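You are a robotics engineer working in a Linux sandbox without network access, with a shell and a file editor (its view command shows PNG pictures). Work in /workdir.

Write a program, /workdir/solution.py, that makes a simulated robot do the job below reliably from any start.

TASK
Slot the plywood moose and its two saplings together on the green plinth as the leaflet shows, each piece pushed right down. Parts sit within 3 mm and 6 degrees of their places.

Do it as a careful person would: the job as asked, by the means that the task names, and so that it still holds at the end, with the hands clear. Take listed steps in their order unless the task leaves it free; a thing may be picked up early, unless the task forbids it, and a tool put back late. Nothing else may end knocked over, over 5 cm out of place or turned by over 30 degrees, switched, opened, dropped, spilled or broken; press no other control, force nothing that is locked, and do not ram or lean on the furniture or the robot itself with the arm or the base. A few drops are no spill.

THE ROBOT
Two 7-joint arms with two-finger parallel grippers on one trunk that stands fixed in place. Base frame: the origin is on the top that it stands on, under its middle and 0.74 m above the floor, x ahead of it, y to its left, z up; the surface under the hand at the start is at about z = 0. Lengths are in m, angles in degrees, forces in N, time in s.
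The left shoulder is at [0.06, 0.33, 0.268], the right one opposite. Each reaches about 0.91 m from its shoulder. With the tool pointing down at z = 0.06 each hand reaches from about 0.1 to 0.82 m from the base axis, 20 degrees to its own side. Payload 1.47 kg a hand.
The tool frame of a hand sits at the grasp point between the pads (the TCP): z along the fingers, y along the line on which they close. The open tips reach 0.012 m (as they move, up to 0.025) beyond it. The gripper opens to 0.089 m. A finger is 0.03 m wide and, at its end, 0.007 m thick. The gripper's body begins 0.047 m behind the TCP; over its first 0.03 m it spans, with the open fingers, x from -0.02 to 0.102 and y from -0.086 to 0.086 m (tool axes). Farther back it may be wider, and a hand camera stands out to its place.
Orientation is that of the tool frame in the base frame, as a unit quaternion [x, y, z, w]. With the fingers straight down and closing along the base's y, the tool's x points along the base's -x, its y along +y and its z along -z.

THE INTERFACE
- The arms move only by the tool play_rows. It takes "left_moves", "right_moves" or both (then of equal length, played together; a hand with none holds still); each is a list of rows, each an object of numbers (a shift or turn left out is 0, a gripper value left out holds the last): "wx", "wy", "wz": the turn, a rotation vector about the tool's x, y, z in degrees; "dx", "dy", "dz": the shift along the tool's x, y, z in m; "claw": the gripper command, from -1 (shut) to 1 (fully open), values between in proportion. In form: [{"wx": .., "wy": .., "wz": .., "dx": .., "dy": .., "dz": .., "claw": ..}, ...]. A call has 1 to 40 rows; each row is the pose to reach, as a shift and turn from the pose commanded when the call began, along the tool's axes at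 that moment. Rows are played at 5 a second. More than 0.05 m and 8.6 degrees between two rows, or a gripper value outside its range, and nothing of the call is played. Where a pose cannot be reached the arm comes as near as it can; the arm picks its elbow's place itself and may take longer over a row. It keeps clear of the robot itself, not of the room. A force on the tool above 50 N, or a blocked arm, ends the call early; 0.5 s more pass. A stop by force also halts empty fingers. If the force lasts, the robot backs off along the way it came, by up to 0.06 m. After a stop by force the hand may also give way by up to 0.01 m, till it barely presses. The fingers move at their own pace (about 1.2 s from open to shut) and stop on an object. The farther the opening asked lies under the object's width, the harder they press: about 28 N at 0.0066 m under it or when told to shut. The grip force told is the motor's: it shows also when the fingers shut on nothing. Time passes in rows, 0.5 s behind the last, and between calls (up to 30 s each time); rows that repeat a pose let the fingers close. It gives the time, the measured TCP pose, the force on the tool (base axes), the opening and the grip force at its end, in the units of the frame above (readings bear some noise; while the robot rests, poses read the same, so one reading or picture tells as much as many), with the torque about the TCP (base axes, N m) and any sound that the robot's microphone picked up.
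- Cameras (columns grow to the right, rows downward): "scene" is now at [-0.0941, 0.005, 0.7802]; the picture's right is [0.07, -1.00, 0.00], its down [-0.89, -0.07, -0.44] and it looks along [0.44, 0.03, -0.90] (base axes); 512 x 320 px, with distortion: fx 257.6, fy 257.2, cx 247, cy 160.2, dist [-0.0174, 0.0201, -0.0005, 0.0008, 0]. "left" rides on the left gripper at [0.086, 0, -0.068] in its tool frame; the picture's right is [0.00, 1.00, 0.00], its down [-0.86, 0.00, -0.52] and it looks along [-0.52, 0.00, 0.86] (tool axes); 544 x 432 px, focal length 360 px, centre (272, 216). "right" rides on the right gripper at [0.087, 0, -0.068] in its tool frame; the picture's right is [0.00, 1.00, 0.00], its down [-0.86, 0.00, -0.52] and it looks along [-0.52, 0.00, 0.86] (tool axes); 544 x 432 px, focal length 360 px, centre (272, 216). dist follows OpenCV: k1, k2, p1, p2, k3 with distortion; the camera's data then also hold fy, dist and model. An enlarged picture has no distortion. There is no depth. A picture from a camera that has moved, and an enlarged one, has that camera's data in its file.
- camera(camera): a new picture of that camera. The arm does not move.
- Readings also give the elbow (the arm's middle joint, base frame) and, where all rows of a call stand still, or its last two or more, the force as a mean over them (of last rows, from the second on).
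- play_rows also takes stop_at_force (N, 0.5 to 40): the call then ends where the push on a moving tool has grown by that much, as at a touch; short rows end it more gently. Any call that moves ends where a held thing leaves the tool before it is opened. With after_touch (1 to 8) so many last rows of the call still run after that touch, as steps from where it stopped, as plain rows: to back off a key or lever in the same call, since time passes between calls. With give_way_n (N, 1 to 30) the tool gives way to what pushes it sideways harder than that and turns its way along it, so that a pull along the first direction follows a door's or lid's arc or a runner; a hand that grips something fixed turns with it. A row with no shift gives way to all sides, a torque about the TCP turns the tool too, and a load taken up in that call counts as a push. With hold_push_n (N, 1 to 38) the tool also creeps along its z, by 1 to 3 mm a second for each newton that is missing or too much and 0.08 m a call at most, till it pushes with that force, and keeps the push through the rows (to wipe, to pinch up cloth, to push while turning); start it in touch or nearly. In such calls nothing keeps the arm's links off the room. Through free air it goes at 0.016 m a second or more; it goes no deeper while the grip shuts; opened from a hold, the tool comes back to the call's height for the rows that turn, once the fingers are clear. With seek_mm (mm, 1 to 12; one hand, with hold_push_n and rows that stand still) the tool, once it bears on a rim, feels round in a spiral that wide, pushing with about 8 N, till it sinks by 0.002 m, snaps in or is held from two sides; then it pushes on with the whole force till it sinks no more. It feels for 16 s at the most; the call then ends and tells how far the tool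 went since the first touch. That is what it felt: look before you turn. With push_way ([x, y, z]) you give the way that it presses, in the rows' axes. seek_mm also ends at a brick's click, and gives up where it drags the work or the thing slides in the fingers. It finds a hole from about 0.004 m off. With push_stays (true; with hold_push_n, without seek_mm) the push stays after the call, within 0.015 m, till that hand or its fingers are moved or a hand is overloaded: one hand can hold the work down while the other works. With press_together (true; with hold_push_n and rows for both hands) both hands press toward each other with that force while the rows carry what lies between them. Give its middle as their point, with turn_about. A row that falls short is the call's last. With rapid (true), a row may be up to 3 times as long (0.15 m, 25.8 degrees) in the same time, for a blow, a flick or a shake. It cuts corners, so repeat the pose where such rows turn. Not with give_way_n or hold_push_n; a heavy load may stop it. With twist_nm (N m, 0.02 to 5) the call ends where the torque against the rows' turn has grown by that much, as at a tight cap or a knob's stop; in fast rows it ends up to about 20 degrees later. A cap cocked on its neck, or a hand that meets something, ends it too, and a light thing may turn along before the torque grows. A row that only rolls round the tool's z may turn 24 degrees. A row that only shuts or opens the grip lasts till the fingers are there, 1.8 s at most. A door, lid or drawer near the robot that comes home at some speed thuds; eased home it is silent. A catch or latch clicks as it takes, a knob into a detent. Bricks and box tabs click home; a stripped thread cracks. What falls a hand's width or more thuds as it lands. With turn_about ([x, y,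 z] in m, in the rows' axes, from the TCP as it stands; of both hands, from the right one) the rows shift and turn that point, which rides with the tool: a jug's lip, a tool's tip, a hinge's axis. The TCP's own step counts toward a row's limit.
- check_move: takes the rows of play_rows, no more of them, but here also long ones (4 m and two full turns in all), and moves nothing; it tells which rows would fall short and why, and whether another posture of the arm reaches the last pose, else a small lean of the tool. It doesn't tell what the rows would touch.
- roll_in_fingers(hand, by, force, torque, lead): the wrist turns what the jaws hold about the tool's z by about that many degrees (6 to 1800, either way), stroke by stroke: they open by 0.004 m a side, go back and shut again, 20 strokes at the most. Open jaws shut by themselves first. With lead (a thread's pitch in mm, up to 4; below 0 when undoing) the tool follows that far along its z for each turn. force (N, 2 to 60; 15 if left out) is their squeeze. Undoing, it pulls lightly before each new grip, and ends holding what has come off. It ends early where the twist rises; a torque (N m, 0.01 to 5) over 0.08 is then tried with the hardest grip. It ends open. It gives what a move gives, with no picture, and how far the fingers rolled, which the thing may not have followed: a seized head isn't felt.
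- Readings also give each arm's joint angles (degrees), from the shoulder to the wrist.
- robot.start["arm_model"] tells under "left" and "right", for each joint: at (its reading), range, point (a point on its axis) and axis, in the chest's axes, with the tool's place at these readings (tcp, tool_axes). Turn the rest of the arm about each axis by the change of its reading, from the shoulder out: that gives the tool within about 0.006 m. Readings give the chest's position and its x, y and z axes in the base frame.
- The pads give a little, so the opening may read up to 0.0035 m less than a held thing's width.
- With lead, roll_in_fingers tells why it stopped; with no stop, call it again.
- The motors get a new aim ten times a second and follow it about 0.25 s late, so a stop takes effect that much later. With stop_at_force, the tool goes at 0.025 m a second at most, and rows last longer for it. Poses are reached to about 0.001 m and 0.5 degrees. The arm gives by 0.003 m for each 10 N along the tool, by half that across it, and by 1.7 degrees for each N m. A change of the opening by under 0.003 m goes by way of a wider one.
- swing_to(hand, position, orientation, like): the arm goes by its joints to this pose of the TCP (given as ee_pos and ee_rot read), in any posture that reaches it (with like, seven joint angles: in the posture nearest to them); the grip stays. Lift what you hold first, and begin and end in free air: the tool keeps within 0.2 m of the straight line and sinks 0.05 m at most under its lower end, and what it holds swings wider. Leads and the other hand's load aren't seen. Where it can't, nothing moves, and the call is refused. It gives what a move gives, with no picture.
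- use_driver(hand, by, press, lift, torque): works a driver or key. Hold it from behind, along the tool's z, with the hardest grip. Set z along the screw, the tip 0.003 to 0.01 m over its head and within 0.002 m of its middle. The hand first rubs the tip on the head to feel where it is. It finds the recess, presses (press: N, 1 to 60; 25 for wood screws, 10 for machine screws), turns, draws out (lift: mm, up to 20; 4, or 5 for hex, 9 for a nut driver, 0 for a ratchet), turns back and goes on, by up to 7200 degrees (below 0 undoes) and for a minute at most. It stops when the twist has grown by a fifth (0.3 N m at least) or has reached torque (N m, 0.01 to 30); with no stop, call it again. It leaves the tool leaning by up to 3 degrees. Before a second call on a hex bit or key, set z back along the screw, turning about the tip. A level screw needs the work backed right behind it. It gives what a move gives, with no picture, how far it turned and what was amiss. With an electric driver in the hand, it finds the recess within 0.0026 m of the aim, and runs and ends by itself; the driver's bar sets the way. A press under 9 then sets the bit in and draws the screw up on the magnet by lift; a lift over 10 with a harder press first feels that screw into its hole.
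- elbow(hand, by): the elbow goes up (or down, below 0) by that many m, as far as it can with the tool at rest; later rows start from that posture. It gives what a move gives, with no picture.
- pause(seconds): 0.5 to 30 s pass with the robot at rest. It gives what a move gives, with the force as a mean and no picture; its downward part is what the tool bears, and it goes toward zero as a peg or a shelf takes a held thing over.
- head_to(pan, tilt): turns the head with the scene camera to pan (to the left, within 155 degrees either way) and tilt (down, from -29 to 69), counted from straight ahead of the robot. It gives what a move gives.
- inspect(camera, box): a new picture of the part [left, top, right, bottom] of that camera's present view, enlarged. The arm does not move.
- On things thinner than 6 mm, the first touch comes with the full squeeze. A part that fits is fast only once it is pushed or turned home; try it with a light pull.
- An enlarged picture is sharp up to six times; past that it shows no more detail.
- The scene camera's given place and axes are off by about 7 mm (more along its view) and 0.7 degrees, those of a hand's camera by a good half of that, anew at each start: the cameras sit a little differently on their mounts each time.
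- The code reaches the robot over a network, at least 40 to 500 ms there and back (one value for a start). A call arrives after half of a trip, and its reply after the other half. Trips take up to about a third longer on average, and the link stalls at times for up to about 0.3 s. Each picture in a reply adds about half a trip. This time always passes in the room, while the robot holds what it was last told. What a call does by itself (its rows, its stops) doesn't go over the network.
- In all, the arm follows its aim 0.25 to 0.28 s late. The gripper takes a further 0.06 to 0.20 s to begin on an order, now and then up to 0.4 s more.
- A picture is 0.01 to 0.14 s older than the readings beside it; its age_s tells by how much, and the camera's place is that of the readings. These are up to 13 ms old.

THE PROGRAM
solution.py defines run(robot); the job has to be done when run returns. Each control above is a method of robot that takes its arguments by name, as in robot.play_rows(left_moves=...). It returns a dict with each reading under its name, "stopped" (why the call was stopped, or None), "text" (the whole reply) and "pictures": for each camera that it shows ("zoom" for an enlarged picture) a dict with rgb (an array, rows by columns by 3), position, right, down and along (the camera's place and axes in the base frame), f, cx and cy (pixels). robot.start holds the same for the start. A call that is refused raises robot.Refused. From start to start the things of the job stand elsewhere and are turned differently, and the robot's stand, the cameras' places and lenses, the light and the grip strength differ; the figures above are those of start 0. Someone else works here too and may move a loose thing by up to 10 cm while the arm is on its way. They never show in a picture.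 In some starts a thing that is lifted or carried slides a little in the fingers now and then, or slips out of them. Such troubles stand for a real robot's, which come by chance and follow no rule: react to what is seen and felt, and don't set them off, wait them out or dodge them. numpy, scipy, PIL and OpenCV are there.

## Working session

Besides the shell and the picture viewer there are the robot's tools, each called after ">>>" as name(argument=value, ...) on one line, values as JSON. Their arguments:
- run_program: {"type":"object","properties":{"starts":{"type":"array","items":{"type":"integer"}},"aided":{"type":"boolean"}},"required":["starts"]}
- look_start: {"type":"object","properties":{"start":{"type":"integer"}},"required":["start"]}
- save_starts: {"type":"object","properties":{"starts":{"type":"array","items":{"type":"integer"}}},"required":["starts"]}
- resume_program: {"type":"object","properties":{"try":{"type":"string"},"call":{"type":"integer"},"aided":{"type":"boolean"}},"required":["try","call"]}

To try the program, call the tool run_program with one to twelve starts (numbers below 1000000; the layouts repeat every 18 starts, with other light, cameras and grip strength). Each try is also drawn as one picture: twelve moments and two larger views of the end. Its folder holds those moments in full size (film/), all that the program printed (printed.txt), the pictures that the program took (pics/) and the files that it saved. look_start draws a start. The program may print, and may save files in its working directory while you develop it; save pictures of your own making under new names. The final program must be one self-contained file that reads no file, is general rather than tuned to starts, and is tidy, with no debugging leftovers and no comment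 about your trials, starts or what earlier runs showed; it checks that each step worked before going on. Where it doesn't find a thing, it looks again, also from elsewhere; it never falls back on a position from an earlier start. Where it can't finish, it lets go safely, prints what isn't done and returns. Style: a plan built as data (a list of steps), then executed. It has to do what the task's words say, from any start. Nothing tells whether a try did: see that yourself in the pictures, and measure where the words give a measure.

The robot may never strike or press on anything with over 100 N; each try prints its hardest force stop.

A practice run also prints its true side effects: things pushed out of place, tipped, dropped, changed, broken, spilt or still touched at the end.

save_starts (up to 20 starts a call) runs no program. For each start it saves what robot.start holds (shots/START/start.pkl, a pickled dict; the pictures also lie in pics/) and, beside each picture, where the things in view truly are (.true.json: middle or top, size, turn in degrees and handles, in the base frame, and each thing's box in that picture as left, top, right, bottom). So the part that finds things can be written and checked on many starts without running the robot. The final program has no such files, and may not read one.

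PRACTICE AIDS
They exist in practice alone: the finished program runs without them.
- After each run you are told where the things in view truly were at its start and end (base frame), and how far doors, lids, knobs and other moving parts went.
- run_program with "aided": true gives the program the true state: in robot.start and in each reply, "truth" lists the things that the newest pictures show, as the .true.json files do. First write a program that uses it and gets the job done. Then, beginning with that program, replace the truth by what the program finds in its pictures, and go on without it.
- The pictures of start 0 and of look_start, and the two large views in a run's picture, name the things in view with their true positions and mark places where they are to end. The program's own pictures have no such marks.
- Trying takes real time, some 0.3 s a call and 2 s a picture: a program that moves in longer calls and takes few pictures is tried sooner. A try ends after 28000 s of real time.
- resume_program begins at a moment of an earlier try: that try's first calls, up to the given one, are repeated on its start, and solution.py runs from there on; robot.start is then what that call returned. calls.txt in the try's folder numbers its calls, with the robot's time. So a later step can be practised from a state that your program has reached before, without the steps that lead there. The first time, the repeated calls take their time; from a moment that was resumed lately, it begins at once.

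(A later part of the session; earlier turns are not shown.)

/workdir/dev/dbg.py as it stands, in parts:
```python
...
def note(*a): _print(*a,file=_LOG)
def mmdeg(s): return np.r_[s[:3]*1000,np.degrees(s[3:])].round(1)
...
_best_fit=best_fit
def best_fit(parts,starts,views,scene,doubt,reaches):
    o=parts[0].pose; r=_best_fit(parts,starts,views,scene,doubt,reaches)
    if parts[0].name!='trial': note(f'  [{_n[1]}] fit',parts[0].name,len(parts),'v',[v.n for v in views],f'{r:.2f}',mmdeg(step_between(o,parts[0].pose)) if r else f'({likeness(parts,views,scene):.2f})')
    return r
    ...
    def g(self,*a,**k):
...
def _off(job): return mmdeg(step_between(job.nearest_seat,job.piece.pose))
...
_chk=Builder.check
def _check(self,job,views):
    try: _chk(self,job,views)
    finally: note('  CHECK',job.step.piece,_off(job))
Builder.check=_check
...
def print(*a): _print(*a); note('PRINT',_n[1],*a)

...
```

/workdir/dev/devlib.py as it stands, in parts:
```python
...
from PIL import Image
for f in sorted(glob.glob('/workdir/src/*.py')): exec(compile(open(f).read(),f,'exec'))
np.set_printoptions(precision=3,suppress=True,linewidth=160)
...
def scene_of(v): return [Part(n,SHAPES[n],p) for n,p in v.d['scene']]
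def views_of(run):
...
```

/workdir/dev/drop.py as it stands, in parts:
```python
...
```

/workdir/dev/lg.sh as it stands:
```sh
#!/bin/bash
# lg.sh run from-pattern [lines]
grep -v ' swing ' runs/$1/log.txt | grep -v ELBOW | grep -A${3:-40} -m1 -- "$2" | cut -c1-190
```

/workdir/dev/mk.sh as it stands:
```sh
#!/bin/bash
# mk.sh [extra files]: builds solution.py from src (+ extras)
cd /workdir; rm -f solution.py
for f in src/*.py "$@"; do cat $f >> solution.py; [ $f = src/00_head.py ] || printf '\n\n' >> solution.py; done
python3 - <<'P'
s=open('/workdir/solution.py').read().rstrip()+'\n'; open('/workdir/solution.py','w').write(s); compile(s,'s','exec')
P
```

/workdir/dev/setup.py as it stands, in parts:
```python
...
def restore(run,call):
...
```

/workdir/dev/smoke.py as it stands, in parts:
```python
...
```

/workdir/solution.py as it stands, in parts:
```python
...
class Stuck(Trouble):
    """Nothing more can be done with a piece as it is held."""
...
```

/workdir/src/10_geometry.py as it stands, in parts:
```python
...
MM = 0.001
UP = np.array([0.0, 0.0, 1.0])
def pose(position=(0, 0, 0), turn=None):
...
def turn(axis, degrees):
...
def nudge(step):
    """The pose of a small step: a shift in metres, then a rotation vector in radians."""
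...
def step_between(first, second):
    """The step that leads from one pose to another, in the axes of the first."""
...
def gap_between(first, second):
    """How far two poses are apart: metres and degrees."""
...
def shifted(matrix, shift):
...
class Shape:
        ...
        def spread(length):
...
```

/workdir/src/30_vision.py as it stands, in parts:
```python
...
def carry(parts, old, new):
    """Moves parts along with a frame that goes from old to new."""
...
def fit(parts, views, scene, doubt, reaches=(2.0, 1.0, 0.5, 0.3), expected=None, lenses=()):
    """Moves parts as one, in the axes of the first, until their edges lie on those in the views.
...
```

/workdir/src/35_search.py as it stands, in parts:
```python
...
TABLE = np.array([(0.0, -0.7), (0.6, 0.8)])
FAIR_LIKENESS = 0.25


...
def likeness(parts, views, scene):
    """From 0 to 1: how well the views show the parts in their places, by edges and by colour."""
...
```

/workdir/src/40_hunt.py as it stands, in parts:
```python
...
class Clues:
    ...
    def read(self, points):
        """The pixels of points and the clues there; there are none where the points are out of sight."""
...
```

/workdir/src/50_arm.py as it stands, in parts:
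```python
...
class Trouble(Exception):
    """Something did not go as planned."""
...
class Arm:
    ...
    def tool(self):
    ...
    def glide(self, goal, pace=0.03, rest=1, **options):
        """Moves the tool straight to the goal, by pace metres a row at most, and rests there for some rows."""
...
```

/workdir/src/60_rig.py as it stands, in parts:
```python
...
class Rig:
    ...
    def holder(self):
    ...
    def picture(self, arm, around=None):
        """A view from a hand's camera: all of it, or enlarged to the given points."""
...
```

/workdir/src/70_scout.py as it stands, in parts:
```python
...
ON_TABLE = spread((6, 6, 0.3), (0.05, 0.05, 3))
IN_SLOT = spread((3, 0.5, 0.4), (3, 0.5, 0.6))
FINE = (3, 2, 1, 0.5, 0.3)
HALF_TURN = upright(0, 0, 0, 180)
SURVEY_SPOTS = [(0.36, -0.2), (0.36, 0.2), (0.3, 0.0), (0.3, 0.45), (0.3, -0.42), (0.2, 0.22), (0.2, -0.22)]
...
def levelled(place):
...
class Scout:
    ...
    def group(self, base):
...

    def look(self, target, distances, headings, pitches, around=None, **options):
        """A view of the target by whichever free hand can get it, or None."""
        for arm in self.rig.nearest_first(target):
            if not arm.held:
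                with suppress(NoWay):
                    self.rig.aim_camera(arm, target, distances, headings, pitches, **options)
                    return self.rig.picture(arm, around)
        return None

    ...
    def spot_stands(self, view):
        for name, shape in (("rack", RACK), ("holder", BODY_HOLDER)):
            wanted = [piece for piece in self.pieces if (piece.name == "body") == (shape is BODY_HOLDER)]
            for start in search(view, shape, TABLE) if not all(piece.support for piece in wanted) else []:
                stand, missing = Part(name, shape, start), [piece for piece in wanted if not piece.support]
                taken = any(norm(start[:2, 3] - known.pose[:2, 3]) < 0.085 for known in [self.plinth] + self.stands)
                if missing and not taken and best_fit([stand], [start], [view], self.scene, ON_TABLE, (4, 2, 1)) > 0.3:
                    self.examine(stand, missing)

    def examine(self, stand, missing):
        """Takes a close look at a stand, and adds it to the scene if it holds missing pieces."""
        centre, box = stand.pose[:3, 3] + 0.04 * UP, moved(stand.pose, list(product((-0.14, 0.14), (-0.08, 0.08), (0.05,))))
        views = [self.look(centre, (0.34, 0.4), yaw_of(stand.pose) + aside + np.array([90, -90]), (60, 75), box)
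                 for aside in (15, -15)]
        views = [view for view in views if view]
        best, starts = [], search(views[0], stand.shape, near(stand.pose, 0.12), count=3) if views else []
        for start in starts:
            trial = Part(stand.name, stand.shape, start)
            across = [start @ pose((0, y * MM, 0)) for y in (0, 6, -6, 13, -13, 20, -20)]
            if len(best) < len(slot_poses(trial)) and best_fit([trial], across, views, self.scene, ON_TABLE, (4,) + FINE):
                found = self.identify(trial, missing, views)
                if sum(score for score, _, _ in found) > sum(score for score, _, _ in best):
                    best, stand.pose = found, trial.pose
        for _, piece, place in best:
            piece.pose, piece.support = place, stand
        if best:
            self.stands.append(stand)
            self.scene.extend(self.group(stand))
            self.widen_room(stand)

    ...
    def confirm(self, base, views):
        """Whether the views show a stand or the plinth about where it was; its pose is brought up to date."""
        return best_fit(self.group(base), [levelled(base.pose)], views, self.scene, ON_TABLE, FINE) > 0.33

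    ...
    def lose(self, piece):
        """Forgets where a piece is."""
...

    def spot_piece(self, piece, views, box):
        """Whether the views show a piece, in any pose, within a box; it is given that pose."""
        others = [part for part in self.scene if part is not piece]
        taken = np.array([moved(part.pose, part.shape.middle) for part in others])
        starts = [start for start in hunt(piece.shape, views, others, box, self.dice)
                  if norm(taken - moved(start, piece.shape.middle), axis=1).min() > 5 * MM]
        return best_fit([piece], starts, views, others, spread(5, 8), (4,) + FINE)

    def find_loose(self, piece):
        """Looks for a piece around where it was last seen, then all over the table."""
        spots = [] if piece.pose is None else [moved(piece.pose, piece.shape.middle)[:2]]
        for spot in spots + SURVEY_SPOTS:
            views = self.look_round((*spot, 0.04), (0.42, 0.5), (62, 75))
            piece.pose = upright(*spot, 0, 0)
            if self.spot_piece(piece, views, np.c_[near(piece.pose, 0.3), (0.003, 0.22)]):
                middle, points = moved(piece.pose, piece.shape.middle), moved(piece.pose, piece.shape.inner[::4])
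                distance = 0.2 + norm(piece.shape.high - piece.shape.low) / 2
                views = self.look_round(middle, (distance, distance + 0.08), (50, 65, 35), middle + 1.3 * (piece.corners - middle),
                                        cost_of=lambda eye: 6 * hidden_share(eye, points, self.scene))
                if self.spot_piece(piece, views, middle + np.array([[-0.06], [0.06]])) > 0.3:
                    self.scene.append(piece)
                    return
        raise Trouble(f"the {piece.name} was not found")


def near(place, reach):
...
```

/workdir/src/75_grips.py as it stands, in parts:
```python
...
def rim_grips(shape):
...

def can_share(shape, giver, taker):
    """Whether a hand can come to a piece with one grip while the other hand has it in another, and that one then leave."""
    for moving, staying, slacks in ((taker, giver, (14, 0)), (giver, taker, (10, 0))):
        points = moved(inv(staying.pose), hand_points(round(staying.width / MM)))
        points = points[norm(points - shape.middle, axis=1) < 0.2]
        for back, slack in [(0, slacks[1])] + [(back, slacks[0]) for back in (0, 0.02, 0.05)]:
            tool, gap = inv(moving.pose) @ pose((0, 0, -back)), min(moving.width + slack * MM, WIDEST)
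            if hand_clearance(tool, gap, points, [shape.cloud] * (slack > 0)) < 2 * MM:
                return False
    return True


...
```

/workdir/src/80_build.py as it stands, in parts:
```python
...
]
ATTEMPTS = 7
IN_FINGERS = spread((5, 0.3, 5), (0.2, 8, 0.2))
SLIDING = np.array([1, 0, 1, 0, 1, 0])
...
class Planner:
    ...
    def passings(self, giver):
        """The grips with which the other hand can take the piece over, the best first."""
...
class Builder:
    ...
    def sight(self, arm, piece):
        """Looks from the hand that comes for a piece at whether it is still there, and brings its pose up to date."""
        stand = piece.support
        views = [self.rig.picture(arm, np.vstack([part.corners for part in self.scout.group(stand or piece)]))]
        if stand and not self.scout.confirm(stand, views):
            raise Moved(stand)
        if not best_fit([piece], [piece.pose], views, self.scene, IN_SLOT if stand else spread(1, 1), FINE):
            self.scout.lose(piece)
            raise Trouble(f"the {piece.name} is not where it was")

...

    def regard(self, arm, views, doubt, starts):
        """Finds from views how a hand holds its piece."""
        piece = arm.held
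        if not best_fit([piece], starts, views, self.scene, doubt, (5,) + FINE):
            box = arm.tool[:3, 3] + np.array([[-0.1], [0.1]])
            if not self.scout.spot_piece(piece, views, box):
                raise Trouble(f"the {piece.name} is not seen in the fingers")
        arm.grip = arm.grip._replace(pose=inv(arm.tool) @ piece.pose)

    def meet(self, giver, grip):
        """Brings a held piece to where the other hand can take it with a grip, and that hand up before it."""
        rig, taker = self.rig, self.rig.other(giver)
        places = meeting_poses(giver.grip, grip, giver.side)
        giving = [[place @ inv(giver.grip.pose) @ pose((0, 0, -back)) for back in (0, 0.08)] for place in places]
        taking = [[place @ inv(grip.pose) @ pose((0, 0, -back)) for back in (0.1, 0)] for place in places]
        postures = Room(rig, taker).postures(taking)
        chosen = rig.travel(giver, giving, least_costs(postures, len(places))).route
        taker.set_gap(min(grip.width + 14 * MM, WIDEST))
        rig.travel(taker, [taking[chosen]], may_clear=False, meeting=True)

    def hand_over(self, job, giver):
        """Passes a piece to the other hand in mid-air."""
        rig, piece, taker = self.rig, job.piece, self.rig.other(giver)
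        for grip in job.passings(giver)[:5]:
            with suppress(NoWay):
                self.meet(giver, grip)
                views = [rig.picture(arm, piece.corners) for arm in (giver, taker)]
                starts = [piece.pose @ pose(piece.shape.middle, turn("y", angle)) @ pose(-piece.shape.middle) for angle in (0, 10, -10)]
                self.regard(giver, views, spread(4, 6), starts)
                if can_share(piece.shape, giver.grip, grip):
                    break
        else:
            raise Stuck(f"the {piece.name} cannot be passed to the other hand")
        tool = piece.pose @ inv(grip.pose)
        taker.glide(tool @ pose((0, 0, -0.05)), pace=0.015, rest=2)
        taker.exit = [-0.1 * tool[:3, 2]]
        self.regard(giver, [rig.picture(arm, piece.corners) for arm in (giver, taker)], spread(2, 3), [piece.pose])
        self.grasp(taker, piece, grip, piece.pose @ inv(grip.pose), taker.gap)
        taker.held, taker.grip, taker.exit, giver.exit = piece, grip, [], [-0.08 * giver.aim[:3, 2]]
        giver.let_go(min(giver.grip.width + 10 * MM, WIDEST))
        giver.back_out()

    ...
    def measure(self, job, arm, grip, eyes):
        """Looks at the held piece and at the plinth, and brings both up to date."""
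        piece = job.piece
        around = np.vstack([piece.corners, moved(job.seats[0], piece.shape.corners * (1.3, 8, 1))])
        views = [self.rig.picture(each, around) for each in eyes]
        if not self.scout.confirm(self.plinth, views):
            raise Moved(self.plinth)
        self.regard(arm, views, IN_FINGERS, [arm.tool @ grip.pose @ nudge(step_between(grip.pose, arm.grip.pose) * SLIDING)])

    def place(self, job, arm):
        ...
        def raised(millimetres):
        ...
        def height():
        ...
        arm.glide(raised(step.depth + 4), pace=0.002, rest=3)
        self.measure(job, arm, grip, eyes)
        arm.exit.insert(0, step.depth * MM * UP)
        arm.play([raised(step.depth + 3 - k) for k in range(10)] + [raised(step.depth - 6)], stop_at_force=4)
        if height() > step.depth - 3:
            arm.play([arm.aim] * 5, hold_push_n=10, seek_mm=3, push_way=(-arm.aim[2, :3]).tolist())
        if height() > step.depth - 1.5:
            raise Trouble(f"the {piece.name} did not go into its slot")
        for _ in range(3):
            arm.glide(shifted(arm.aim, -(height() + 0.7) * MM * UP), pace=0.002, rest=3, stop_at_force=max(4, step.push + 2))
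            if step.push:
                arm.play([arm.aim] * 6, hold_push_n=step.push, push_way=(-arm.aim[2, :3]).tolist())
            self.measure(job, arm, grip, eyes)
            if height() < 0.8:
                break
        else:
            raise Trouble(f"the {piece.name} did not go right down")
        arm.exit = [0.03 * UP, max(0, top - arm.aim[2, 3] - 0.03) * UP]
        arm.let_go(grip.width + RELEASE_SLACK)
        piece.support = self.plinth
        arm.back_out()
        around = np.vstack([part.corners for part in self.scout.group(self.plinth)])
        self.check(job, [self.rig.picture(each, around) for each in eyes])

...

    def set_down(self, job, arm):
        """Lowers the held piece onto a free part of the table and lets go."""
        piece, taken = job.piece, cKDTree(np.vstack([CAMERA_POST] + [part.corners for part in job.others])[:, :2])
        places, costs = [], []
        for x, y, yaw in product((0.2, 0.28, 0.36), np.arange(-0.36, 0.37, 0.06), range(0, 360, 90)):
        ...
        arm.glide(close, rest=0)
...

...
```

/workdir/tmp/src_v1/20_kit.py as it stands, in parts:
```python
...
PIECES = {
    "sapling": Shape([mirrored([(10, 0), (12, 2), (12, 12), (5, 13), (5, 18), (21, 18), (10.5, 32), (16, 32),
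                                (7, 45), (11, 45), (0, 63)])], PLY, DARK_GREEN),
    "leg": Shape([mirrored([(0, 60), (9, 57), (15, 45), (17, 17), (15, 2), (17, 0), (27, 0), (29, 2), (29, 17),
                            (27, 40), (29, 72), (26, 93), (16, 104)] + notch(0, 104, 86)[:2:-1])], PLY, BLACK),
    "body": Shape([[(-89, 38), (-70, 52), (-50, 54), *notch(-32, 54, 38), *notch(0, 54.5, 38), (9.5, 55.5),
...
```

```bash
cd /workdir; python3 - <<'P'
def sub(f,old,new):
    s=open('/workdir/src/'+f).read(); assert s.count(old)==1,(f,old,s.count(old)); open('/workdir/src/'+f,'w').write(s.replace(old,new))
s=open('/workdir/src/35_search.py').read()
sub('35_search.py',s[s.index('def best_fit('):],'''def best_fit(parts, starts, views, scene, doubt, reaches=FINE, floor=0.25):
    """Fits parts from several starting poses of the first, keeps the best and gives its likeness.

    Where none is above the floor, the parts stay where they were.
    """
    lead, trials = parts[0], [(floor, parts[0].pose)]
    for start in starts:
        carry(parts, lead.pose, start)
        fit(parts, views, scene, doubt, reaches)
        trials.append((likeness(parts, views, scene), lead.pose))
    score, best = max(trials, key=lambda trial: trial[0])
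    carry(parts, lead.pose, best)
    return score if score > floor else 0.0


def track(parts, start, views, scene, doubt):
    """Fits parts that should be near a pose, and from all around it if that fit is not good; gives the likeness."""
    score = best_fit(parts, [start], views, scene, doubt)
    if score > (0.65 if len(parts) == 1 else 0.42):
        return score
    steps = np.diag(doubt)[doubt > spread(2, 2)]
    starts = [start @ nudge(factor * step) for step in steps for factor in (1.2, -1.2, 2.5, -2.5)]
    return best_fit(parts, starts, views, scene, doubt, floor=max(score, 0.22) + 0.07) or score
''')
sub('35_search.py','FAIR_LIKENESS = 0.25\n','FINE = (3, 2, 1, 0.5, 0.3)\n')
sub('70_scout.py','FINE = (3, 2, 1, 0.5, 0.3)\n','')
sub('70_scout.py','return best_fit(self.group(base), [levelled(base.pose)], views, self.scene, ON_TABLE, FINE) > 0.33','return track(self.group(base), levelled(base.pose), views, self.scene, ON_TABLE) > 0.3')
sub('70_scout.py','best_fit([stand], [start], [view], self.scene, ON_TABLE, (4, 2, 1)) > 0.3:','best_fit([stand], [start], [view], self.scene, ON_TABLE, (4, 2, 1), 0.2):')
sub('70_scout.py','and best_fit([trial], across, views, self.scene, ON_TABLE, (4,) + FINE):','and best_fit([trial], across, views, self.scene, ON_TABLE, floor=0.15):')
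sub('80_build.py','best_fit([piece], [piece.pose], views, self.scene, IN_SLOT if stand else spread(1, 1), FINE)','track([piece], piece.pose, views, self.scene, IN_SLOT if stand else spread(1, 1))')
s=open('/workdir/src/80_build.py').read()
sub('80_build.py',s[s.index('    def regard('):s.index('    def meet(')],'''    def regard(self, arm, views, doubt, start):
        """Finds from views how a hand holds its piece."""
        piece, box = arm.held, arm.tool[:3, 3] + np.array([[-0.1], [0.1]])
        score = track([piece], start, views, self.scene, doubt)
        if score < 0.35 and not (self.scout.spot_piece(piece, views, box, max(score, 0.22) + 0.1) or score):
            raise Trouble(f"the {piece.name} is not seen in the fingers")
        arm.grip = arm.grip._replace(pose=inv(arm.tool) @ piece.pose)

''')
sub('80_build.py','''                views = [rig.picture(arm, piece.corners) for arm in (giver, taker)]
                starts = [piece.pose @ pose(piece.shape.middle, turn("y", angle)) @ pose(-piece.shape.middle) for angle in (0, 10, -10)]
                self.regard(giver, views, spread(4, 6), starts)
                if can_share(piece.shape, giver.grip, grip):
''','''                self.regard(giver, [rig.picture(arm, piece.corners) for arm in (giver, taker)], spread(4, 6), piece.pose)
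                if can_share(piece.shape, giver.grip, grip, margin=0.3 * MM):
''')
sub('80_build.py','spread(2, 3), [piece.pose])','spread(2.5, 3), piece.pose)')
sub('80_build.py','IN_FINGERS, [arm.tool @ grip.pose @ nudge(step_between(grip.pose, arm.grip.pose) * SLIDING)])','IN_FINGERS, arm.tool @ grip.pose @ nudge(step_between(grip.pose, arm.grip.pose) * SLIDING))')
s=open('/workdir/src/80_build.py').read()
sub('80_build.py',s[s.index('        around = np.vstack([part.corners for part in self.scout.group(self.plinth)])\n        self.check('):s.index('    def set_down(')],'''        views = [self.rig.picture(each, self.scout.extent(self.plinth)) for each in eyes]
        self.scout.confirm(self.plinth, views)
        self.check(job, views)

    def check(self, job, views):
        """Makes sure from views that a piece sits in its seat."""
        piece = job.piece
        if not best_fit([piece], [piece.pose, job.nearest_seat], views, self.scene, spread(1.5, 1.5)) or not job.is_seated:
            self.scout.lose(piece)
            raise Trouble(f"the {piece.name} is not seen in its seat")
        piece.pose = job.nearest_seat

''')
sub('80_build.py','''        around = np.vstack([part.corners for part in self.scout.group(self.plinth)])
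        views = self.scout.look_round''','''        around = self.scout.extent(self.plinth)
        views = self.scout.look_round''')
sub('80_build.py','self.rig.picture(arm, np.vstack([part.corners for part in self.scout.group(stand or piece)]))','self.rig.picture(arm, self.scout.extent(stand or piece))')
sub('80_build.py','''            arm.glide(shifted(arm.aim, -(height() + 0.7) * MM * UP), pace=0.002, rest=3, stop_at_force=max(4, step.push + 2))
''','''            arm.glide(goal, pace=0.002, rest=3, stop_at_force=max(4, step.push + 2))
''')
sub('80_build.py','''        for _ in range(3):
            arm.glide(goal''','''        goal = shifted(arm.aim, -(height() + 0.7) * MM * UP)
        for _ in range(3):
            arm.glide(goal''')
sub('80_build.py','''            if height() < 0.8:
                break
''','''            if height() < 0.8 and gap_between(job.nearest_seat, piece.pose)[1] < 3:
                break
            goal = raised(-0.7)
''')
sub('80_build.py','ATTEMPTS = 7','ATTEMPTS = 10')
sub('70_scout.py','''    def look(self''','''    def extent(self, base):
        return np.vstack([part.corners for part in self.group(base)])

    def look(self''')
sub('70_scout.py','def spot_piece(self, piece, views, box):','def spot_piece(self, piece, views, box, floor):')
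sub('70_scout.py','spread(5, 8), (4,) + FINE)','spread(5, 8), (4,) + FINE, floor)')
sub('70_scout.py','np.c_[near(piece.pose, 0.3), (0.003, 0.22)]):','np.c_[near(piece.pose, 0.3), (0.003, 0.22)], 0.17):')
sub('70_scout.py','middle + np.array([[-0.06], [0.06]])) > 0.3:','middle + np.array([[-0.06], [0.06]]), 0.3):')
sub('75_grips.py','def can_share(shape, giver, taker):','def can_share(shape, giver, taker, margin=2 * MM):')
sub('75_grips.py','(slack > 0)) < 2 * MM:','(slack > 0)) < margin:')
s=open('/workdir/dev/dbg.py').read()
s=s.replace("def best_fit(parts,starts,views,scene,doubt,reaches):\n    o=parts[0].pose; r=_best_fit(parts,starts,views,scene,doubt,reaches)\n    if parts[0].name!='trial':","def best_fit(parts,starts,views,scene,doubt,reaches=FINE,floor=0.25):\n    o=parts[0].pose; r=_best_fit(parts,starts,views,scene,doubt,reaches,floor)\n    if parts[0].name!='trial' and (r or floor<=0.3 and len(starts)>0):")
s=s.replace("    try: _chk(self,job,views)\n    finally: note('  CHECK',job.step.piece,_off(job))","    p=job.piece; o=p.pose; _best_fit([p],[p.pose,job.nearest_seat],views,self.scene,spread(1.5,1.5)); note('  CHECK',job.step.piece,_off(job)); p.pose=o\n    _chk(self,job,views)")
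open('/workdir/dev/dbg.py','w').write(s)
P
cat > tmp/s3.py <<'P'
import sys; sys.path.insert(0,'dev')
from setup import *
b=restore('017_start4',376); job=b.jobs[9]; g=b.rig.holder().grip; sh=job.piece.shape
def margin(g,t):
    return max([-9]+[m for m in np.arange(-4,8,0.5) if can_share(sh,g,t,m*MM)])
print([margin(g,t) for t in job.tops])
g2=g._replace(pose=g.pose@nudge(np.r_[np.array([-.5,-1.6,-4])*MM,np.radians([-2.1,.6,.6])]))
print([margin(g2,t) for t in job.tops])
for n,sh in PIECES.items():
    t=time.time(); G=rim_grips(sh); print(n,len(G),sum(x.width>0.01 for x in G),f'{time.time()-t:.1f}s')
vs=views_of('runs/017_start4'); V=vs[156:158]; sc=scene_of(V[0]); p=[q for q in sc if q.name=='antlers'][0]; o=p.pose
t=time.time(); print(track([p],p.pose,V,sc,IN_FINGERS),mmdeg(step_between(o,p.pose)),time.time()-t)
P
python3 tmp/s3.py
```

```text
[np.float64(4.5), np.float64(4.5), np.float64(1.5), np.float64(1.5), np.float64(1.5), np.float64(1.5), np.float64(-1.5), np.float64(-1.5), np.float64(-1.5), np.float64(-1.5)]
[np.float64(0.5), np.float64(0.5), np.float64(-3.0), np.float64(-3.0), np.float64(-2.5), np.float64(-2.5), -9, -9, -9, -9]
sapling 2160 2056 0.8s
leg 1752 1564 0.8s
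body 1482 1300 0.8s
belly rib 4196 4000 1.1s
shoulder rib 2748 2520 1.4s
scarf 3724 3556 1.4s
muzzle 3132 3004 1.1s
antlers 892 760 1.0s
0.5966675379756049 [-0.92 -0.26 -6.22 -0.05 -0.37  0.43] 2.3770463466644287
```

```bash
cd /workdir; python3 - <<'P'
def sub(f,old,new):
    s=open('/workdir/src/'+f).read(); assert s.count(old)==1,(f,old,s.count(old)); open('/workdir/src/'+f,'w').write(s.replace(old,new))
s=open('/workdir/src/80_build.py').read()
sub('80_build.py',s[s.index('        for grip in job.passings(giver)[:5]:'):s.index('        tool = piece.pose @ inv(grip.pose)\n        taker.glide')],'''        for grip in job.passings(giver)[:8]:
            with suppress(NoWay):
                self.meet(giver, grip)
                break
        else:
            raise Stuck(f"the {piece.name} cannot be passed to the other hand")
        self.regard(giver, [rig.picture(arm, piece.corners) for arm in (giver, taker)], spread(4, 6), piece.pose)
        if not can_share(piece.shape, giver.grip, grip, margin=0.3 * MM):
            raise Trouble(f"the {piece.name} sits otherwise in the fingers than planned")
''')
P
dev/mk.sh dev/dbg.py dev/drop.py; sed -i 's/^DROP_SHARE=.*/DROP_SHARE=0.0/' solution.py; python3 dev/smoke.py 3; rm -f tmp/smoke/*.pkl; dev/mk.sh dev/dbg.py dev/drop.py
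```

```text
All pieces are in place.
329 calls []
```

>>> run_program(starts=[6,7,8,9], aided=true)

```text
start 6: the program ran to its end; ended at 1122 s after 521 calls; force stops 0; side effects: pressed on wall right with the arm or base; picture: runs/018_start6/film.png
truly, at the start (base frame, m): oval plinth middle [0.204, 0.091, 0.011], turned -167.0 degrees; leg piece middle [0.276, 0.387, 0.064], turned -127.0 degrees; leg piece middle [0.208, 0.296, 0.064], turned -127.0 degrees; belly rib middle [0.256, 0.36, 0.046], turned -127.0 degrees; belly rib middle [0.187, 0.269, 0.046], turned -127.0 degrees; shoulder rib middle [0.233, 0.33, 0.055], turned -127.0 degrees; moose scarf middle [0.27, -0.142, 0.043], turned -129.0 degrees; antler piece middle [0.199, -0.231, 0.056], turned -129.0 degrees; moose muzzle middle [0.223, -0.201, 0.038], turned -129.0 degrees; fir sapling middle [0.294, -0.112, 0.044], turned -129.0 degrees; fir sapling middle [0.247, -0.172, 0.044], turned -129.0 degrees; moose body middle [0.422, 0.066, 0.055], turned -105.0 degrees; leaflet middle [0.589, 0.148, 0.133], turned -91.0 degrees; narrow slotted holder middle [0.429, 0.091, 0.013], turned -105.0 degrees; slotted holder middle [0.233, 0.33, 0.013], turned -127.0 degrees; slotted holder middle [0.247, -0.172, 0.013], turned -129.0 degrees
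truly, at the end (base frame, m): oval plinth middle [0.204, 0.091, 0.011], turned -167.0 degrees; leg piece middle [0.141, 0.077, 0.062], turned -167.0 degrees; leg piece middle [0.266, 0.105, 0.062], turned -167.0 degrees; belly rib middle [0.108, 0.005, 0.003], turned -129.0 degrees; belly rib middle [0.173, 0.084, 0.118], turned -167.0 degrees; moose scarf middle [0.27, -0.143, 0.043], turned -129.0 degrees; antler piece middle [0.199, -0.231, 0.056], turned -129.0 degrees; moose muzzle middle [0.223, -0.202, 0.038], turned -129.0 degrees; fir sapling middle [0.198, 0.046, 0.042], turned -77.0 degrees; fir sapling middle [0.21, 0.137, 0.042], turned -78.0 degrees; moose body middle [0.249, 0.101, 0.123], turned 13.0 degrees; road deck middle [0.341, -0.415, 0.007], turned 2.0 degrees; slotted holder middle [0.233, 0.33, 0.013], turned -127.0 degrees; bridge pier middle [0.375, -0.5, 0.023], turned -98.0 degrees
sapling: the sapling slipped out of the fingers
sapling: the fingers met something on their way to the sapling
sapling: the left arm was stopped on its way: stopped (left hand): the arm was blocked; the commanded pose is now the measured one
sapling: the fingers met something on their way to the sapling
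sapling: the sapling cannot be passed to the other hand
leg: the leg slipped out of the fingers
leg: the leg slipped out of the fingers
belly rib: the belly rib slipped out of the fingers
belly rib: the fingers missed the belly rib
belly rib: the belly rib is not where it was
belly rib: no hand can take the belly rib
belly rib: no hand can take the belly rib
belly rib: no hand can take the belly rib
belly rib: no hand can take the belly rib
belly rib: no hand can take the belly rib
belly rib: no hand can take the belly rib
belly rib: no hand can take the belly rib
Stopped: the belly rib could not be put in its place.
Not in place: belly rib, shoulder rib, scarf, muzzle, antlers.

start 7: the program ran to its end; ended at 255 s after 117 calls; force stops 0; side effects: none; picture: runs/018_start7/film.png
truly, at the start (base frame, m): oval plinth middle [0.245, 0.27, 0.011], turned -70.0 degrees; leg piece middle [0.244, 0.597, 0.064], turned -128.0 degrees; leg piece middle [0.174, 0.508, 0.064], turned -128.0 degrees; belly rib middle [0.223, 0.571, 0.046], turned -128.0 degrees; belly rib middle [0.153, 0.481, 0.046], turned -128.0 degrees; shoulder rib middle [0.2, 0.541, 0.055], turned -128.0 degrees; moose scarf middle [0.367, 0.046, 0.043], turned -70.0 degrees; antler piece middle [0.406, -0.061, 0.056], turned -70.0 degrees; moose muzzle middle [0.393, -0.026, 0.038], turned -70.0 degrees; fir sapling middle [0.354, 0.082, 0.044], turned -70.0 degrees; fir sapling middle [0.38, 0.01, 0.044], turned -70.0 degrees; moose body middle [0.393, 0.262, 0.055], turned -102.0 degrees; slotted holder middle [0.38, 0.01, 0.013], turned -70.0 degrees; slotted holder middle [0.2, 0.541, 0.013], turned -128.0 degrees; leaflet middle [0.586, 0.307, 0.133], turned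 -91.0 degrees; road deck middle [0.34, -0.215, 0.007], turned 2.0 degrees
truly, at the end (base frame, m): oval plinth middle [0.244, 0.27, 0.011], turned -70.0 degrees; leg piece middle [0.244, 0.597, 0.064], turned -128.0 degrees; leg piece middle [0.174, 0.508, 0.064], turned -128.0 degrees; belly rib middle [0.223, 0.571, 0.046], turned -128.0 degrees; belly rib middle [0.153, 0.481, 0.046], turned -128.0 degrees; shoulder rib middle [0.2, 0.541, 0.055], turned -128.0 degrees; moose scarf middle [0.368, 0.044, 0.043], turned -72.0 degrees; antler piece middle [0.406, -0.063, 0.056], turned -70.0 degrees; moose muzzle middle [0.394, -0.028, 0.038], turned -70.0 degrees; fir sapling middle [0.357, 0.097, 0.029], turned -17.0 degrees; fir sapling middle [0.29, 0.27, 0.042], turned 20.0 degrees; moose body middle [0.393, 0.262, 0.055], turned -102.0 degrees; bridge pier middle [0.375, -0.3, 0.023], turned -98.0 degrees; bridge pier middle [0.265, -0.3, 0.023], turned -84.0 degrees; slotted holder middle [0.2, 0.541, 0.013], turned -128.0 degrees; road deck middle [0.34, -0.215, 0.007], turned 2.0 degrees
sapling: the sapling slipped out of the fingers
sapling: no hand can take the sapling
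sapling: no hand can take the sapling
sapling: no hand can take the sapling
sapling: no hand can take the sapling
sapling: no hand can take the sapling
sapling: no hand can take the sapling
sapling: no hand can take the sapling
sapling: no hand can take the sapling
sapling: no hand can take the sapling
Stopped: the sapling could not be put in its place.
Not in place: sapling, leg, leg, body, belly rib, belly rib, shoulder rib, scarf, muzzle, antlers.

start 8: the program ran to its end; ended at 3098 s after 1455 calls; force stops 0; side effects: none; picture: runs/018_start8/film.png
truly, at the start (base frame, m): oval plinth middle [0.29, 0.011, 0.011], turned -94.0 degrees; leg piece middle [0.317, 0.329, 0.064], turned -82.0 degrees; leg piece middle [0.333, 0.216, 0.064], turned -82.0 degrees; belly rib middle [0.322, 0.295, 0.046], turned -82.0 degrees; belly rib middle [0.338, 0.182, 0.046], turned -82.0 degrees; shoulder rib middle [0.327, 0.257, 0.055], turned -82.0 degrees; moose scarf middle [0.277, -0.249, 0.043], turned -94.0 degrees; antler piece middle [0.27, -0.363, 0.056], turned -94.0 degrees; moose muzzle middle [0.272, -0.325, 0.038], turned -94.0 degrees; fir sapling middle [0.279, -0.211, 0.044], turned -94.0 degrees; fir sapling middle [0.275, -0.287, 0.044], turned -94.0 degrees; moose body middle [0.421, 0.059, 0.055], turned -90.0 degrees; narrow slotted holder middle [0.421, 0.085, 0.013], turned -90.0 degrees; leaflet middle [0.581, 0.029, 0.133], turned -94.0 degrees; slotted holder middle [0.327, 0.257, 0.013], turned -82.0 degrees; slotted holder middle [0.275, -0.287, 0.013], turned -94.0 degrees
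truly, at the end (base frame, m): oval plinth middle [0.29, 0.012, 0.011], turned -94.0 degrees; leg piece middle [0.295, 0.076, 0.062], turned -94.0 degrees; leg piece middle [0.286, -0.051, 0.062], turned -94.0 degrees; belly rib middle [0.29, 0.012, 0.118], turned -94.0 degrees; belly rib middle [0.292, 0.044, 0.118], turned 86.0 degrees; shoulder rib middle [0.288, -0.02, 0.121], turned -94.0 degrees; antler piece middle [0.27, -0.363, 0.056], turned -93.0 degrees; moose muzzle middle [0.272, -0.325, 0.038], turned -93.0 degrees; fir sapling middle [0.248, 0.031, 0.042], turned -4.0 degrees; fir sapling middle [0.332, -0.007, 0.042], turned 176.0 degrees; moose body middle [0.287, -0.034, 0.123], turned -94.0 degrees; slotted holder middle [0.327, 0.259, 0.013], turned -81.0 degrees; slotted holder middle [0.275, -0.287, 0.013], turned -93.0 degrees; road deck middle [0.34, -0.515, 0.007], turned 2.0 degrees; bridge pier middle [0.265, -0.6, 0.023], turned -84.0 degrees
sapling: the sapling slipped out of the fingers
sapling: the sapling slipped out of the fingers
leg: the leg slipped out of the fingers
belly rib: the belly rib slipped out of the fingers
belly rib: the belly rib slipped out of the fingers
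scarf: the scarf slipped out of the fingers
scarf: the scarf was not found
scarf: the scarf was not found
scarf: the scarf was not found
scarf: the scarf was not found
scarf: the scarf was not found
scarf: the scarf was not found
scarf: the scarf was not found
scarf: the scarf was not found
scarf: no hand can take the scarf
Stopped: the scarf could not be put in its place.
Not in place: scarf, muzzle, antlers.

start 9: the program ran to its end; ended at 248 s after 136 calls; force stops 0; side effects: none; picture: runs/018_start9/film.png
truly, at the start (base frame, m): oval plinth middle [0.266, -0.129, 0.011], turned -91.0 degrees; leg piece middle [0.289, 0.176, 0.064], turned -69.0 degrees; leg piece middle [0.33, 0.07, 0.064], turned -69.0 degrees; belly rib middle [0.301, 0.145, 0.046], turned -69.0 degrees; belly rib middle [0.342, 0.038, 0.046], turned -69.0 degrees; shoulder rib middle [0.315, 0.109, 0.055], turned -69.0 degrees; moose scarf middle [0.373, -0.331, 0.043], turned -103.0 degrees; antler piece middle [0.347, -0.442, 0.056], turned -103.0 degrees; moose muzzle middle [0.355, -0.405, 0.038], turned -103.0 degrees; fir sapling middle [0.382, -0.294, 0.044], turned -103.0 degrees; fir sapling middle [0.364, -0.368, 0.044], turned -103.0 degrees; moose body middle [0.446, -0.036, 0.055], turned -97.0 degrees; narrow slotted holder middle [0.449, -0.009, 0.013], turned -97.0 degrees; leaflet middle [0.607, -0.18, 0.133], turned -91.0 degrees; slotted holder middle [0.315, 0.109, 0.013], turned -69.0 degrees; slotted holder middle [0.364, -0.368, 0.013], turned -103.0 degrees
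truly, at the end (base frame, m): oval plinth middle [0.264, -0.129, 0.011], turned -91.0 degrees; leg piece middle [0.289, 0.176, 0.064], turned -69.0 degrees; leg piece middle [0.329, 0.07, 0.064], turned -69.0 degrees; belly rib middle [0.301, 0.145, 0.046], turned -69.0 degrees; belly rib middle [0.342, 0.038, 0.046], turned -69.0 degrees; shoulder rib middle [0.315, 0.109, 0.055], turned -69.0 degrees; moose scarf middle [0.373, -0.332, 0.043], turned -103.0 degrees; antler piece middle [0.346, -0.443, 0.056], turned -103.0 degrees; moose muzzle middle [0.355, -0.406, 0.038], turned -104.0 degrees; fir sapling middle [0.464, -0.259, 0.003], turned -54.0 degrees; fir sapling middle [0.307, -0.146, 0.042], turned -2.0 degrees; moose body middle [0.446, -0.036, 0.055], turned -97.0 degrees; slotted holder middle [0.364, -0.369, 0.013], turned -103.0 degrees
the left arm was stopped on its way: None
sapling: the sapling slipped out of the fingers
sapling: the fingers missed the sapling
sapling: no hand can take the sapling
sapling: no hand can take the sapling
sapling: no hand can take the sapling
sapling: no hand can take the sapling
sapling: no hand can take the sapling
sapling: no hand can take the sapling
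sapling: no hand can take the sapling
sapling: no hand can take the sapling
Stopped: the sapling could not be put in its place.
Not in place: sapling, leg, leg, body, belly rib, belly rib, shoulder rib, scarf, muzzle, antlers.
```

```bash
cd /workdir; grep -vE 'ELBOW|measured|stop_at|hold_push|fit plinth' runs/018_start6/log.txt | awk '/TESTDROP/{f=1} f' | grep -vE ' swing .*off [0-9]\.0 $' | cut -c1-175 | head -60
```

```text
TESTDROP sapling lift [ 0.247 -0.173  0.13 ]
  [59] SOUND heard: thud
  [60] RAISED play_rows the sapling slipped out of the fingers
PRINT 60 sapling: the sapling slipped out of the fingers
FIND sapling 60
  [72] fit sapling 1 v [19, 20, 21, 22] 0.35 [ -66.8   75.5    3.6  -29.5 -114.5  115.2]
  [84] fit sapling 1 v [23, 24, 25, 26] 0.61 [ 0.3  0.9 -1.2  0.5 -0.3 -3.4]
  found [ 0.167 -0.125  0.003] normal [ 0.007 -0.003 -1.   ] [('fir sapling', None), ('fir sapling', None)]
FETCH sapling [84] t=148
  [87] fit sapling 1 v [27] 0.55 [ 0.  -0.4  1.   0.   0.2 -0.3]
  [89] fit sapling 1 v [28] 0.50 [-0.1  0.8 -0.9 -0.  -0.1 -0. ]
  grasp right w24 c4.2 top=False tips=[-0.    -3.33  11.937] z=[-0.    0.94  0.34] toolz [-0.14 -0.31 -0.94] open 38
  gap 23.8 [ 0.4 -0.6 -0.  -0.   0.  -0.1] [ 0.1 -1.   0.8]
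HAND_OVER sapling [93] t=174
  [98] fit sapling 1 v [29, 30] 0.35 [ 0.4 -1.  -1.  -0.5 -0.8 -0.3]
  [101] fit sapling 1 v [31, 32] 0.31 [ 0.5 -0.4 -0.7 -0.1 -0.5  0.2]
  [101] fit sapling 1 v [31, 32] 0.54 [   0.3   47.8   73.5    0.7  -51.5 -172.1]
  grasp left w6 c0.0 top=True tips=[ 0.  0. 39.] z=[-0. -0. -1.] toolz [ 0.47 -0.76 -0.44] open 20
PRINT 102 sapling: the fingers met something on their way to the sapling
HAND_OVER sapling [103] t=200
HAND_OVER sapling [106] t=204
  [112] fit sapling 1 v [33, 34] 0.00 (0.28)
  [112] fit sapling 1 v [33, 34] 0.29 [-0.8 -0.  -5.4  0.  -1.3  0.1]
  [112] fit sapling 1 v [33, 34] 0.47 [ -7.6   0.3 -51.9  -2.7   3.1  -0.8]
  [115] fit sapling 1 v [35, 36] 0.29 [ 0.8  0.1 -1.4  0.   0.5 -0.4]
  [115] fit sapling 1 v [35, 36] 0.53 [ -10.9   18.2   15.9 -146.9  -61.5  -73.1]
  grasp left w6 c0.0 top=True tips=[ 0.  0. 39.] z=[-0. -0. -1.] toolz [ 0.21  0.97 -0.12] open 20
PRINT 116 sapling: the fingers met something on their way to the sapling
HAND_OVER sapling [117] t=240
PRINT 117 sapling: the sapling cannot be passed to the other hand
SET_DOWN sapling [117] t=240
  [118] RAISED swing_to swing_to was refused: it found no way there; nothing moved
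FIND sapling 124
  [133] fit sapling 1 v [37, 38, 39] 0.00 (0.04)
  [145] fit sapling 1 v [40, 41, 42, 43] 0.41 [   0.9 -137.2    3.3   -2.1  105.8 -138.9]
  [154] fit sapling 1 v [44, 45, 46] 0.88 [ 0.7  0.6 -0.7  0.9 -0.4 -1.6]
  found [ 0.363 -0.367  0.011] normal [ 0.035 -0.28  -0.959] [('fir sapling', None), ('fir sapling', None)]
FETCH sapling [154] t=320
  [157] fit sapling 1 v [47] 0.74 [ 0.1  0.2  0.3 -0.6 -0.1 -0. ]
  [159] fit sapling 1 v [48] 0.70 [-0.2  0.  -0.2  0.3 -0.1 -0.6]
  grasp right w42 c2.4 top=False tips=[-0.     1.8   15.842] z=[0. 1. 0.] toolz [ 0.02 -0.28 -0.96] open 56
  gap 42.3 [ 0.3 -0.3 -0.3  0.1  0.   0.1] [-0.3  0.1  0. ]
HAND_OVER sapling [163] t=345
  [168] fit sapling 1 v [49, 50] 0.66 [ 0.4 -0.8 -1.1 -0.2 -0.1 -0.4]
  [171] fit sapling 1 v [51, 52] 0.68 [ 0.   0.2  0.2  0.1  0.3 -0.6]
  grasp left w6 c0.0 top=True tips=[ 0.  0. 39.] z=[-0. -0. -1.] toolz [-0.24 -0.53 -0.81] open 19
  gap 6.1000000000000005 [-0.4  0.1  0.1  0.   0.1 -0.1] [ 0.   0.1 -0.5]
PLACE sapling [175] t=364
  [180] fit sapling 1 v [53, 54] 0.49 [-0.9 -0.   1.   0.   0.  -0. ]
  [184] fit sapling 1 v [55, 56] 0.63 [-0.  -0.1 -0.1 -0.  -0.2 -0. ]
  [190] fit sapling 1 v [57, 58] 0.63 [ 0.2 -0.1  0.3  0.  -0.3  0. ]
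  CHECK sapling [-0.1  0.4 -0.3  0.2  0.1 -0.4]
  [195] fit sapling 1 v [59, 60] 0.66 [-0.4 -0.1 -0.1 -0.5  0.1 -0.1]
FETCH sapling [195] t=392
  [198] fit rack 5 v [61] 0.68 [-0.7 -0.2  0.2  0.  -0.   0. ]
  [198] fit sapling 1 v [61] 0.62 [-0.  -0.4  0.   0.3 -0.   0.3]
  [198] fit sapling 1 v [61] 0.73 [ 0.   0.5  0.   0.5 -0.  -0.3]
  [200] fit rack 5 v [62] 0.55 [ 0.3 -0.3 -0.2 -0.  -0.   0. ]
  [200] fit sapling 1 v [62] 0.74 [-0.3  0.1  0.1 -0.4  0.1 -0.1]
  grasp right w6 c0.0 top=True tips=[ 0.  0. 39.] z=[-0. -0. -1.] toolz [ 0.  0. -1.] open 21
```

```bash
cd /workdir; grep -vE 'ELBOW|measured|stop_at|hold_push|fit plinth| swing ' runs/018_start6/log.txt | awk '/TESTDROP belly/{f=1} f' | cut -c1-175 | head -24; echo; echo ==7; dev/lg.sh 018_start7 TESTDROP 9; echo ==9; grep -B2 -m1 PRINT runs/018_start9/log.txt | cut -c1-170; dev/lg.sh 018_start9 TESTDROP 16; echo ==8; dev/lg.sh 018_start8 'TESTDROP scarf' 14; grep -E 'found|fit scarf' runs/018_start8/log.txt | tail -4 | cut -c1-200
```

```text
TESTDROP belly rib seat [0.21  0.082 0.196]
  [442] RAISED play_rows the belly rib slipped out of the fingers
PRINT 442 belly rib: the belly rib slipped out of the fingers
FIND belly rib 442
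  [454] fit belly rib 1 v [137, 138, 139, 140] 0.61 [-103.9 -133.5    2.4  -88.6   20.3  -20.2]
  [468] fit belly rib 1 v [141, 142, 143, 144] 0.82 [  -0.1   -0.4    0.5    0.7   -0.  -179.9]
  found [ 0.12  -0.021  0.003] normal [0.004 0.004 1.   ] [('belly rib', None), ('belly rib', None)]
FETCH belly rib [468] t=890
  [472] fit belly rib 1 v [145] 0.97 [-0.1  0.7  0.2 -0.4 -0.3  0. ]
  [474] fit belly rib 1 v [146] 0.86 [ 0.3 -0.2  0.4  0.   0.1 -0.2]
  grasp left w59 c2.7 top=False tips=[-12.31   -1.8    13.127] z=[ 0. -1.  0.] toolz [ 0.  0. -1.] open 73
PRINT 477 belly rib: the fingers missed the belly rib
FETCH belly rib [479] t=924
  [482] fit belly rib 1 v [147] 0.00 (0.02)
PRINT 482 belly rib: the belly rib is not where it was
FIND belly rib 482
  [495] fit belly rib 1 v [148, 149, 150, 151] 0.70 [-18.4  -9.3   3.5   7.5 124.2 123.1]
  [519] fit belly rib 1 v [152, 153, 154] 0.74 [-0.5 -0.7  0.6 -0.5  0.2  0.3]
  found [0.107 0.005 0.003] normal [ 0.004 -0.     1.   ] [('belly rib', None), ('belly rib', None)]
FETCH belly rib [519] t=1090
PRINT 519 belly rib: no hand can take the belly rib
FETCH belly rib [519] t=1090
PRINT 519 belly rib: no hand can take the belly rib
FETCH belly rib [519] t=1090

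==7
TESTDROP sapling lift [0.354 0.08  0.132]
  [93] SOUND heard: thud
  [94] RAISED play_rows the sapling slipped out of the fingers
PRINT 94 sapling: the sapling slipped out of the fingers
FIND sapling 94
  [106] fit sapling 1 v [30, 31, 32, 33] 0.24 [ 151.5  126.1   64.3 -129.7  -66.8  -24.2]
  [115] fit sapling 1 v [34, 35, 36] 0.32 [ -4.2   4.6  -1.2 -16.3   0.8 -46.5]
  found [0.516 0.218 0.037] normal [ 0.937 -0.001  0.349] [('fir sapling', None), ('fir sapling', None)]
FETCH sapling [115] t=230
PRINT 115 sapling: no hand can take the sapling
==9
  [6] fit plinth 1 v [1] 0.83 [ 262.1 -124.4    0.1    0.    -0.    89.1]
  [7] t=12/13 swing left [0.282 0.119 0.124] [  25.   12.   23.  122.   -8.   88. -104.] off 2.0 
PRINT 7 the left arm was stopped on its way: None
TESTDROP sapling mid [ 0.383 -0.295  0.13 ]
  [97] SOUND heard: thud
  [98] RAISED play_rows the sapling slipped out of the fingers
PRINT 98 sapling: the sapling slipped out of the fingers
FIND sapling 98
  [110] fit sapling 1 v [31, 32, 33, 34] 0.43 [104.5 -36.4   3.5 -60.1  83.  -81.5]
  [123] fit sapling 1 v [35, 36, 37, 38] 0.75 [-1.   1.1  0.2  0.7  0.6 -0.6]
  found [ 0.451 -0.267  0.002] normal [-0.002 -0.004 -1.   ] [('fir sapling', None), ('fir sapling', None)]
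FETCH sapling [123] t=215
  [127] fit sapling 1 v [39] 0.89 [ 0.5  0.8  0.5 -0.3  0.1  0.8]
  [129] fit sapling 1 v [40] 0.72 [ 0.5 -0.6 -0.4 -0.3  0.   0.5]
  grasp right w51 c4.4 top=False tips=[ 8.445  1.8   18.56 ] z=[ 0.  1. -0.] toolz [-0.    0.02 -1.  ] open 65
PRINT 132 sapling: the fingers missed the sapling
FETCH sapling [134] t=242
PRINT 134 sapling: no hand can take the sapling
FETCH sapling [134] t=242
PRINT 134 sapling: no hand can take the sapling
==8
TESTDROP scarf mid [ 0.276 -0.251  0.198]
  [559] SOUND heard: thud
  [560] RAISED play_rows the scarf slipped out of the fingers
PRINT 560 scarf: the scarf slipped out of the fingers
FIND scarf 560
  [573] fit scarf 1 v [177, 178, 179, 180] 0.00 (0.00)
  [585] fit scarf 1 v [181, 182, 183, 184] 0.19 [ 255.6  211.9   48.3   42.8   20.  -139.1]
  [588] fit scarf 1 v [185] 0.00 (0.05)
  [600] fit scarf 1 v [186, 187, 188, 189] 0.00 (0.01)
  [613] fit scarf 1 v [190, 191, 192, 193] 0.18 [245.5  -3.1 124.5 110.   19.9 117.7]
  [624] fit scarf 1 v [194, 195, 196] 0.00 (0.02)
  [631] fit scarf 1 v [197, 198] 0.00 (0.00)
  [640] fit scarf 1 v [199, 200, 201] 0.00 (0.00)
  [654] fit scarf 1 v [202, 203, 204, 205] 0.00 (0.00)
  [666] fit scarf 1 v [206, 207, 208, 209] 0.00 (0.00)
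  [1438] fit scarf 1 v [448, 449, 450, 451] 0.00 (0.00)
  [1450] fit scarf 1 v [452, 453, 454, 455] 0.19 [ 250.3 -317.9   60.7  -47.4  -43.9  -32. ]
  [1453] fit scarf 1 v [456] 0.54 [ 67.3  74.1  48.9 -61.6 -76.7 123.1]
  found [ 0.654 -0.046  0.095] normal [ 0.047 -0.99  -0.133] [('moose scarf', None)]
```

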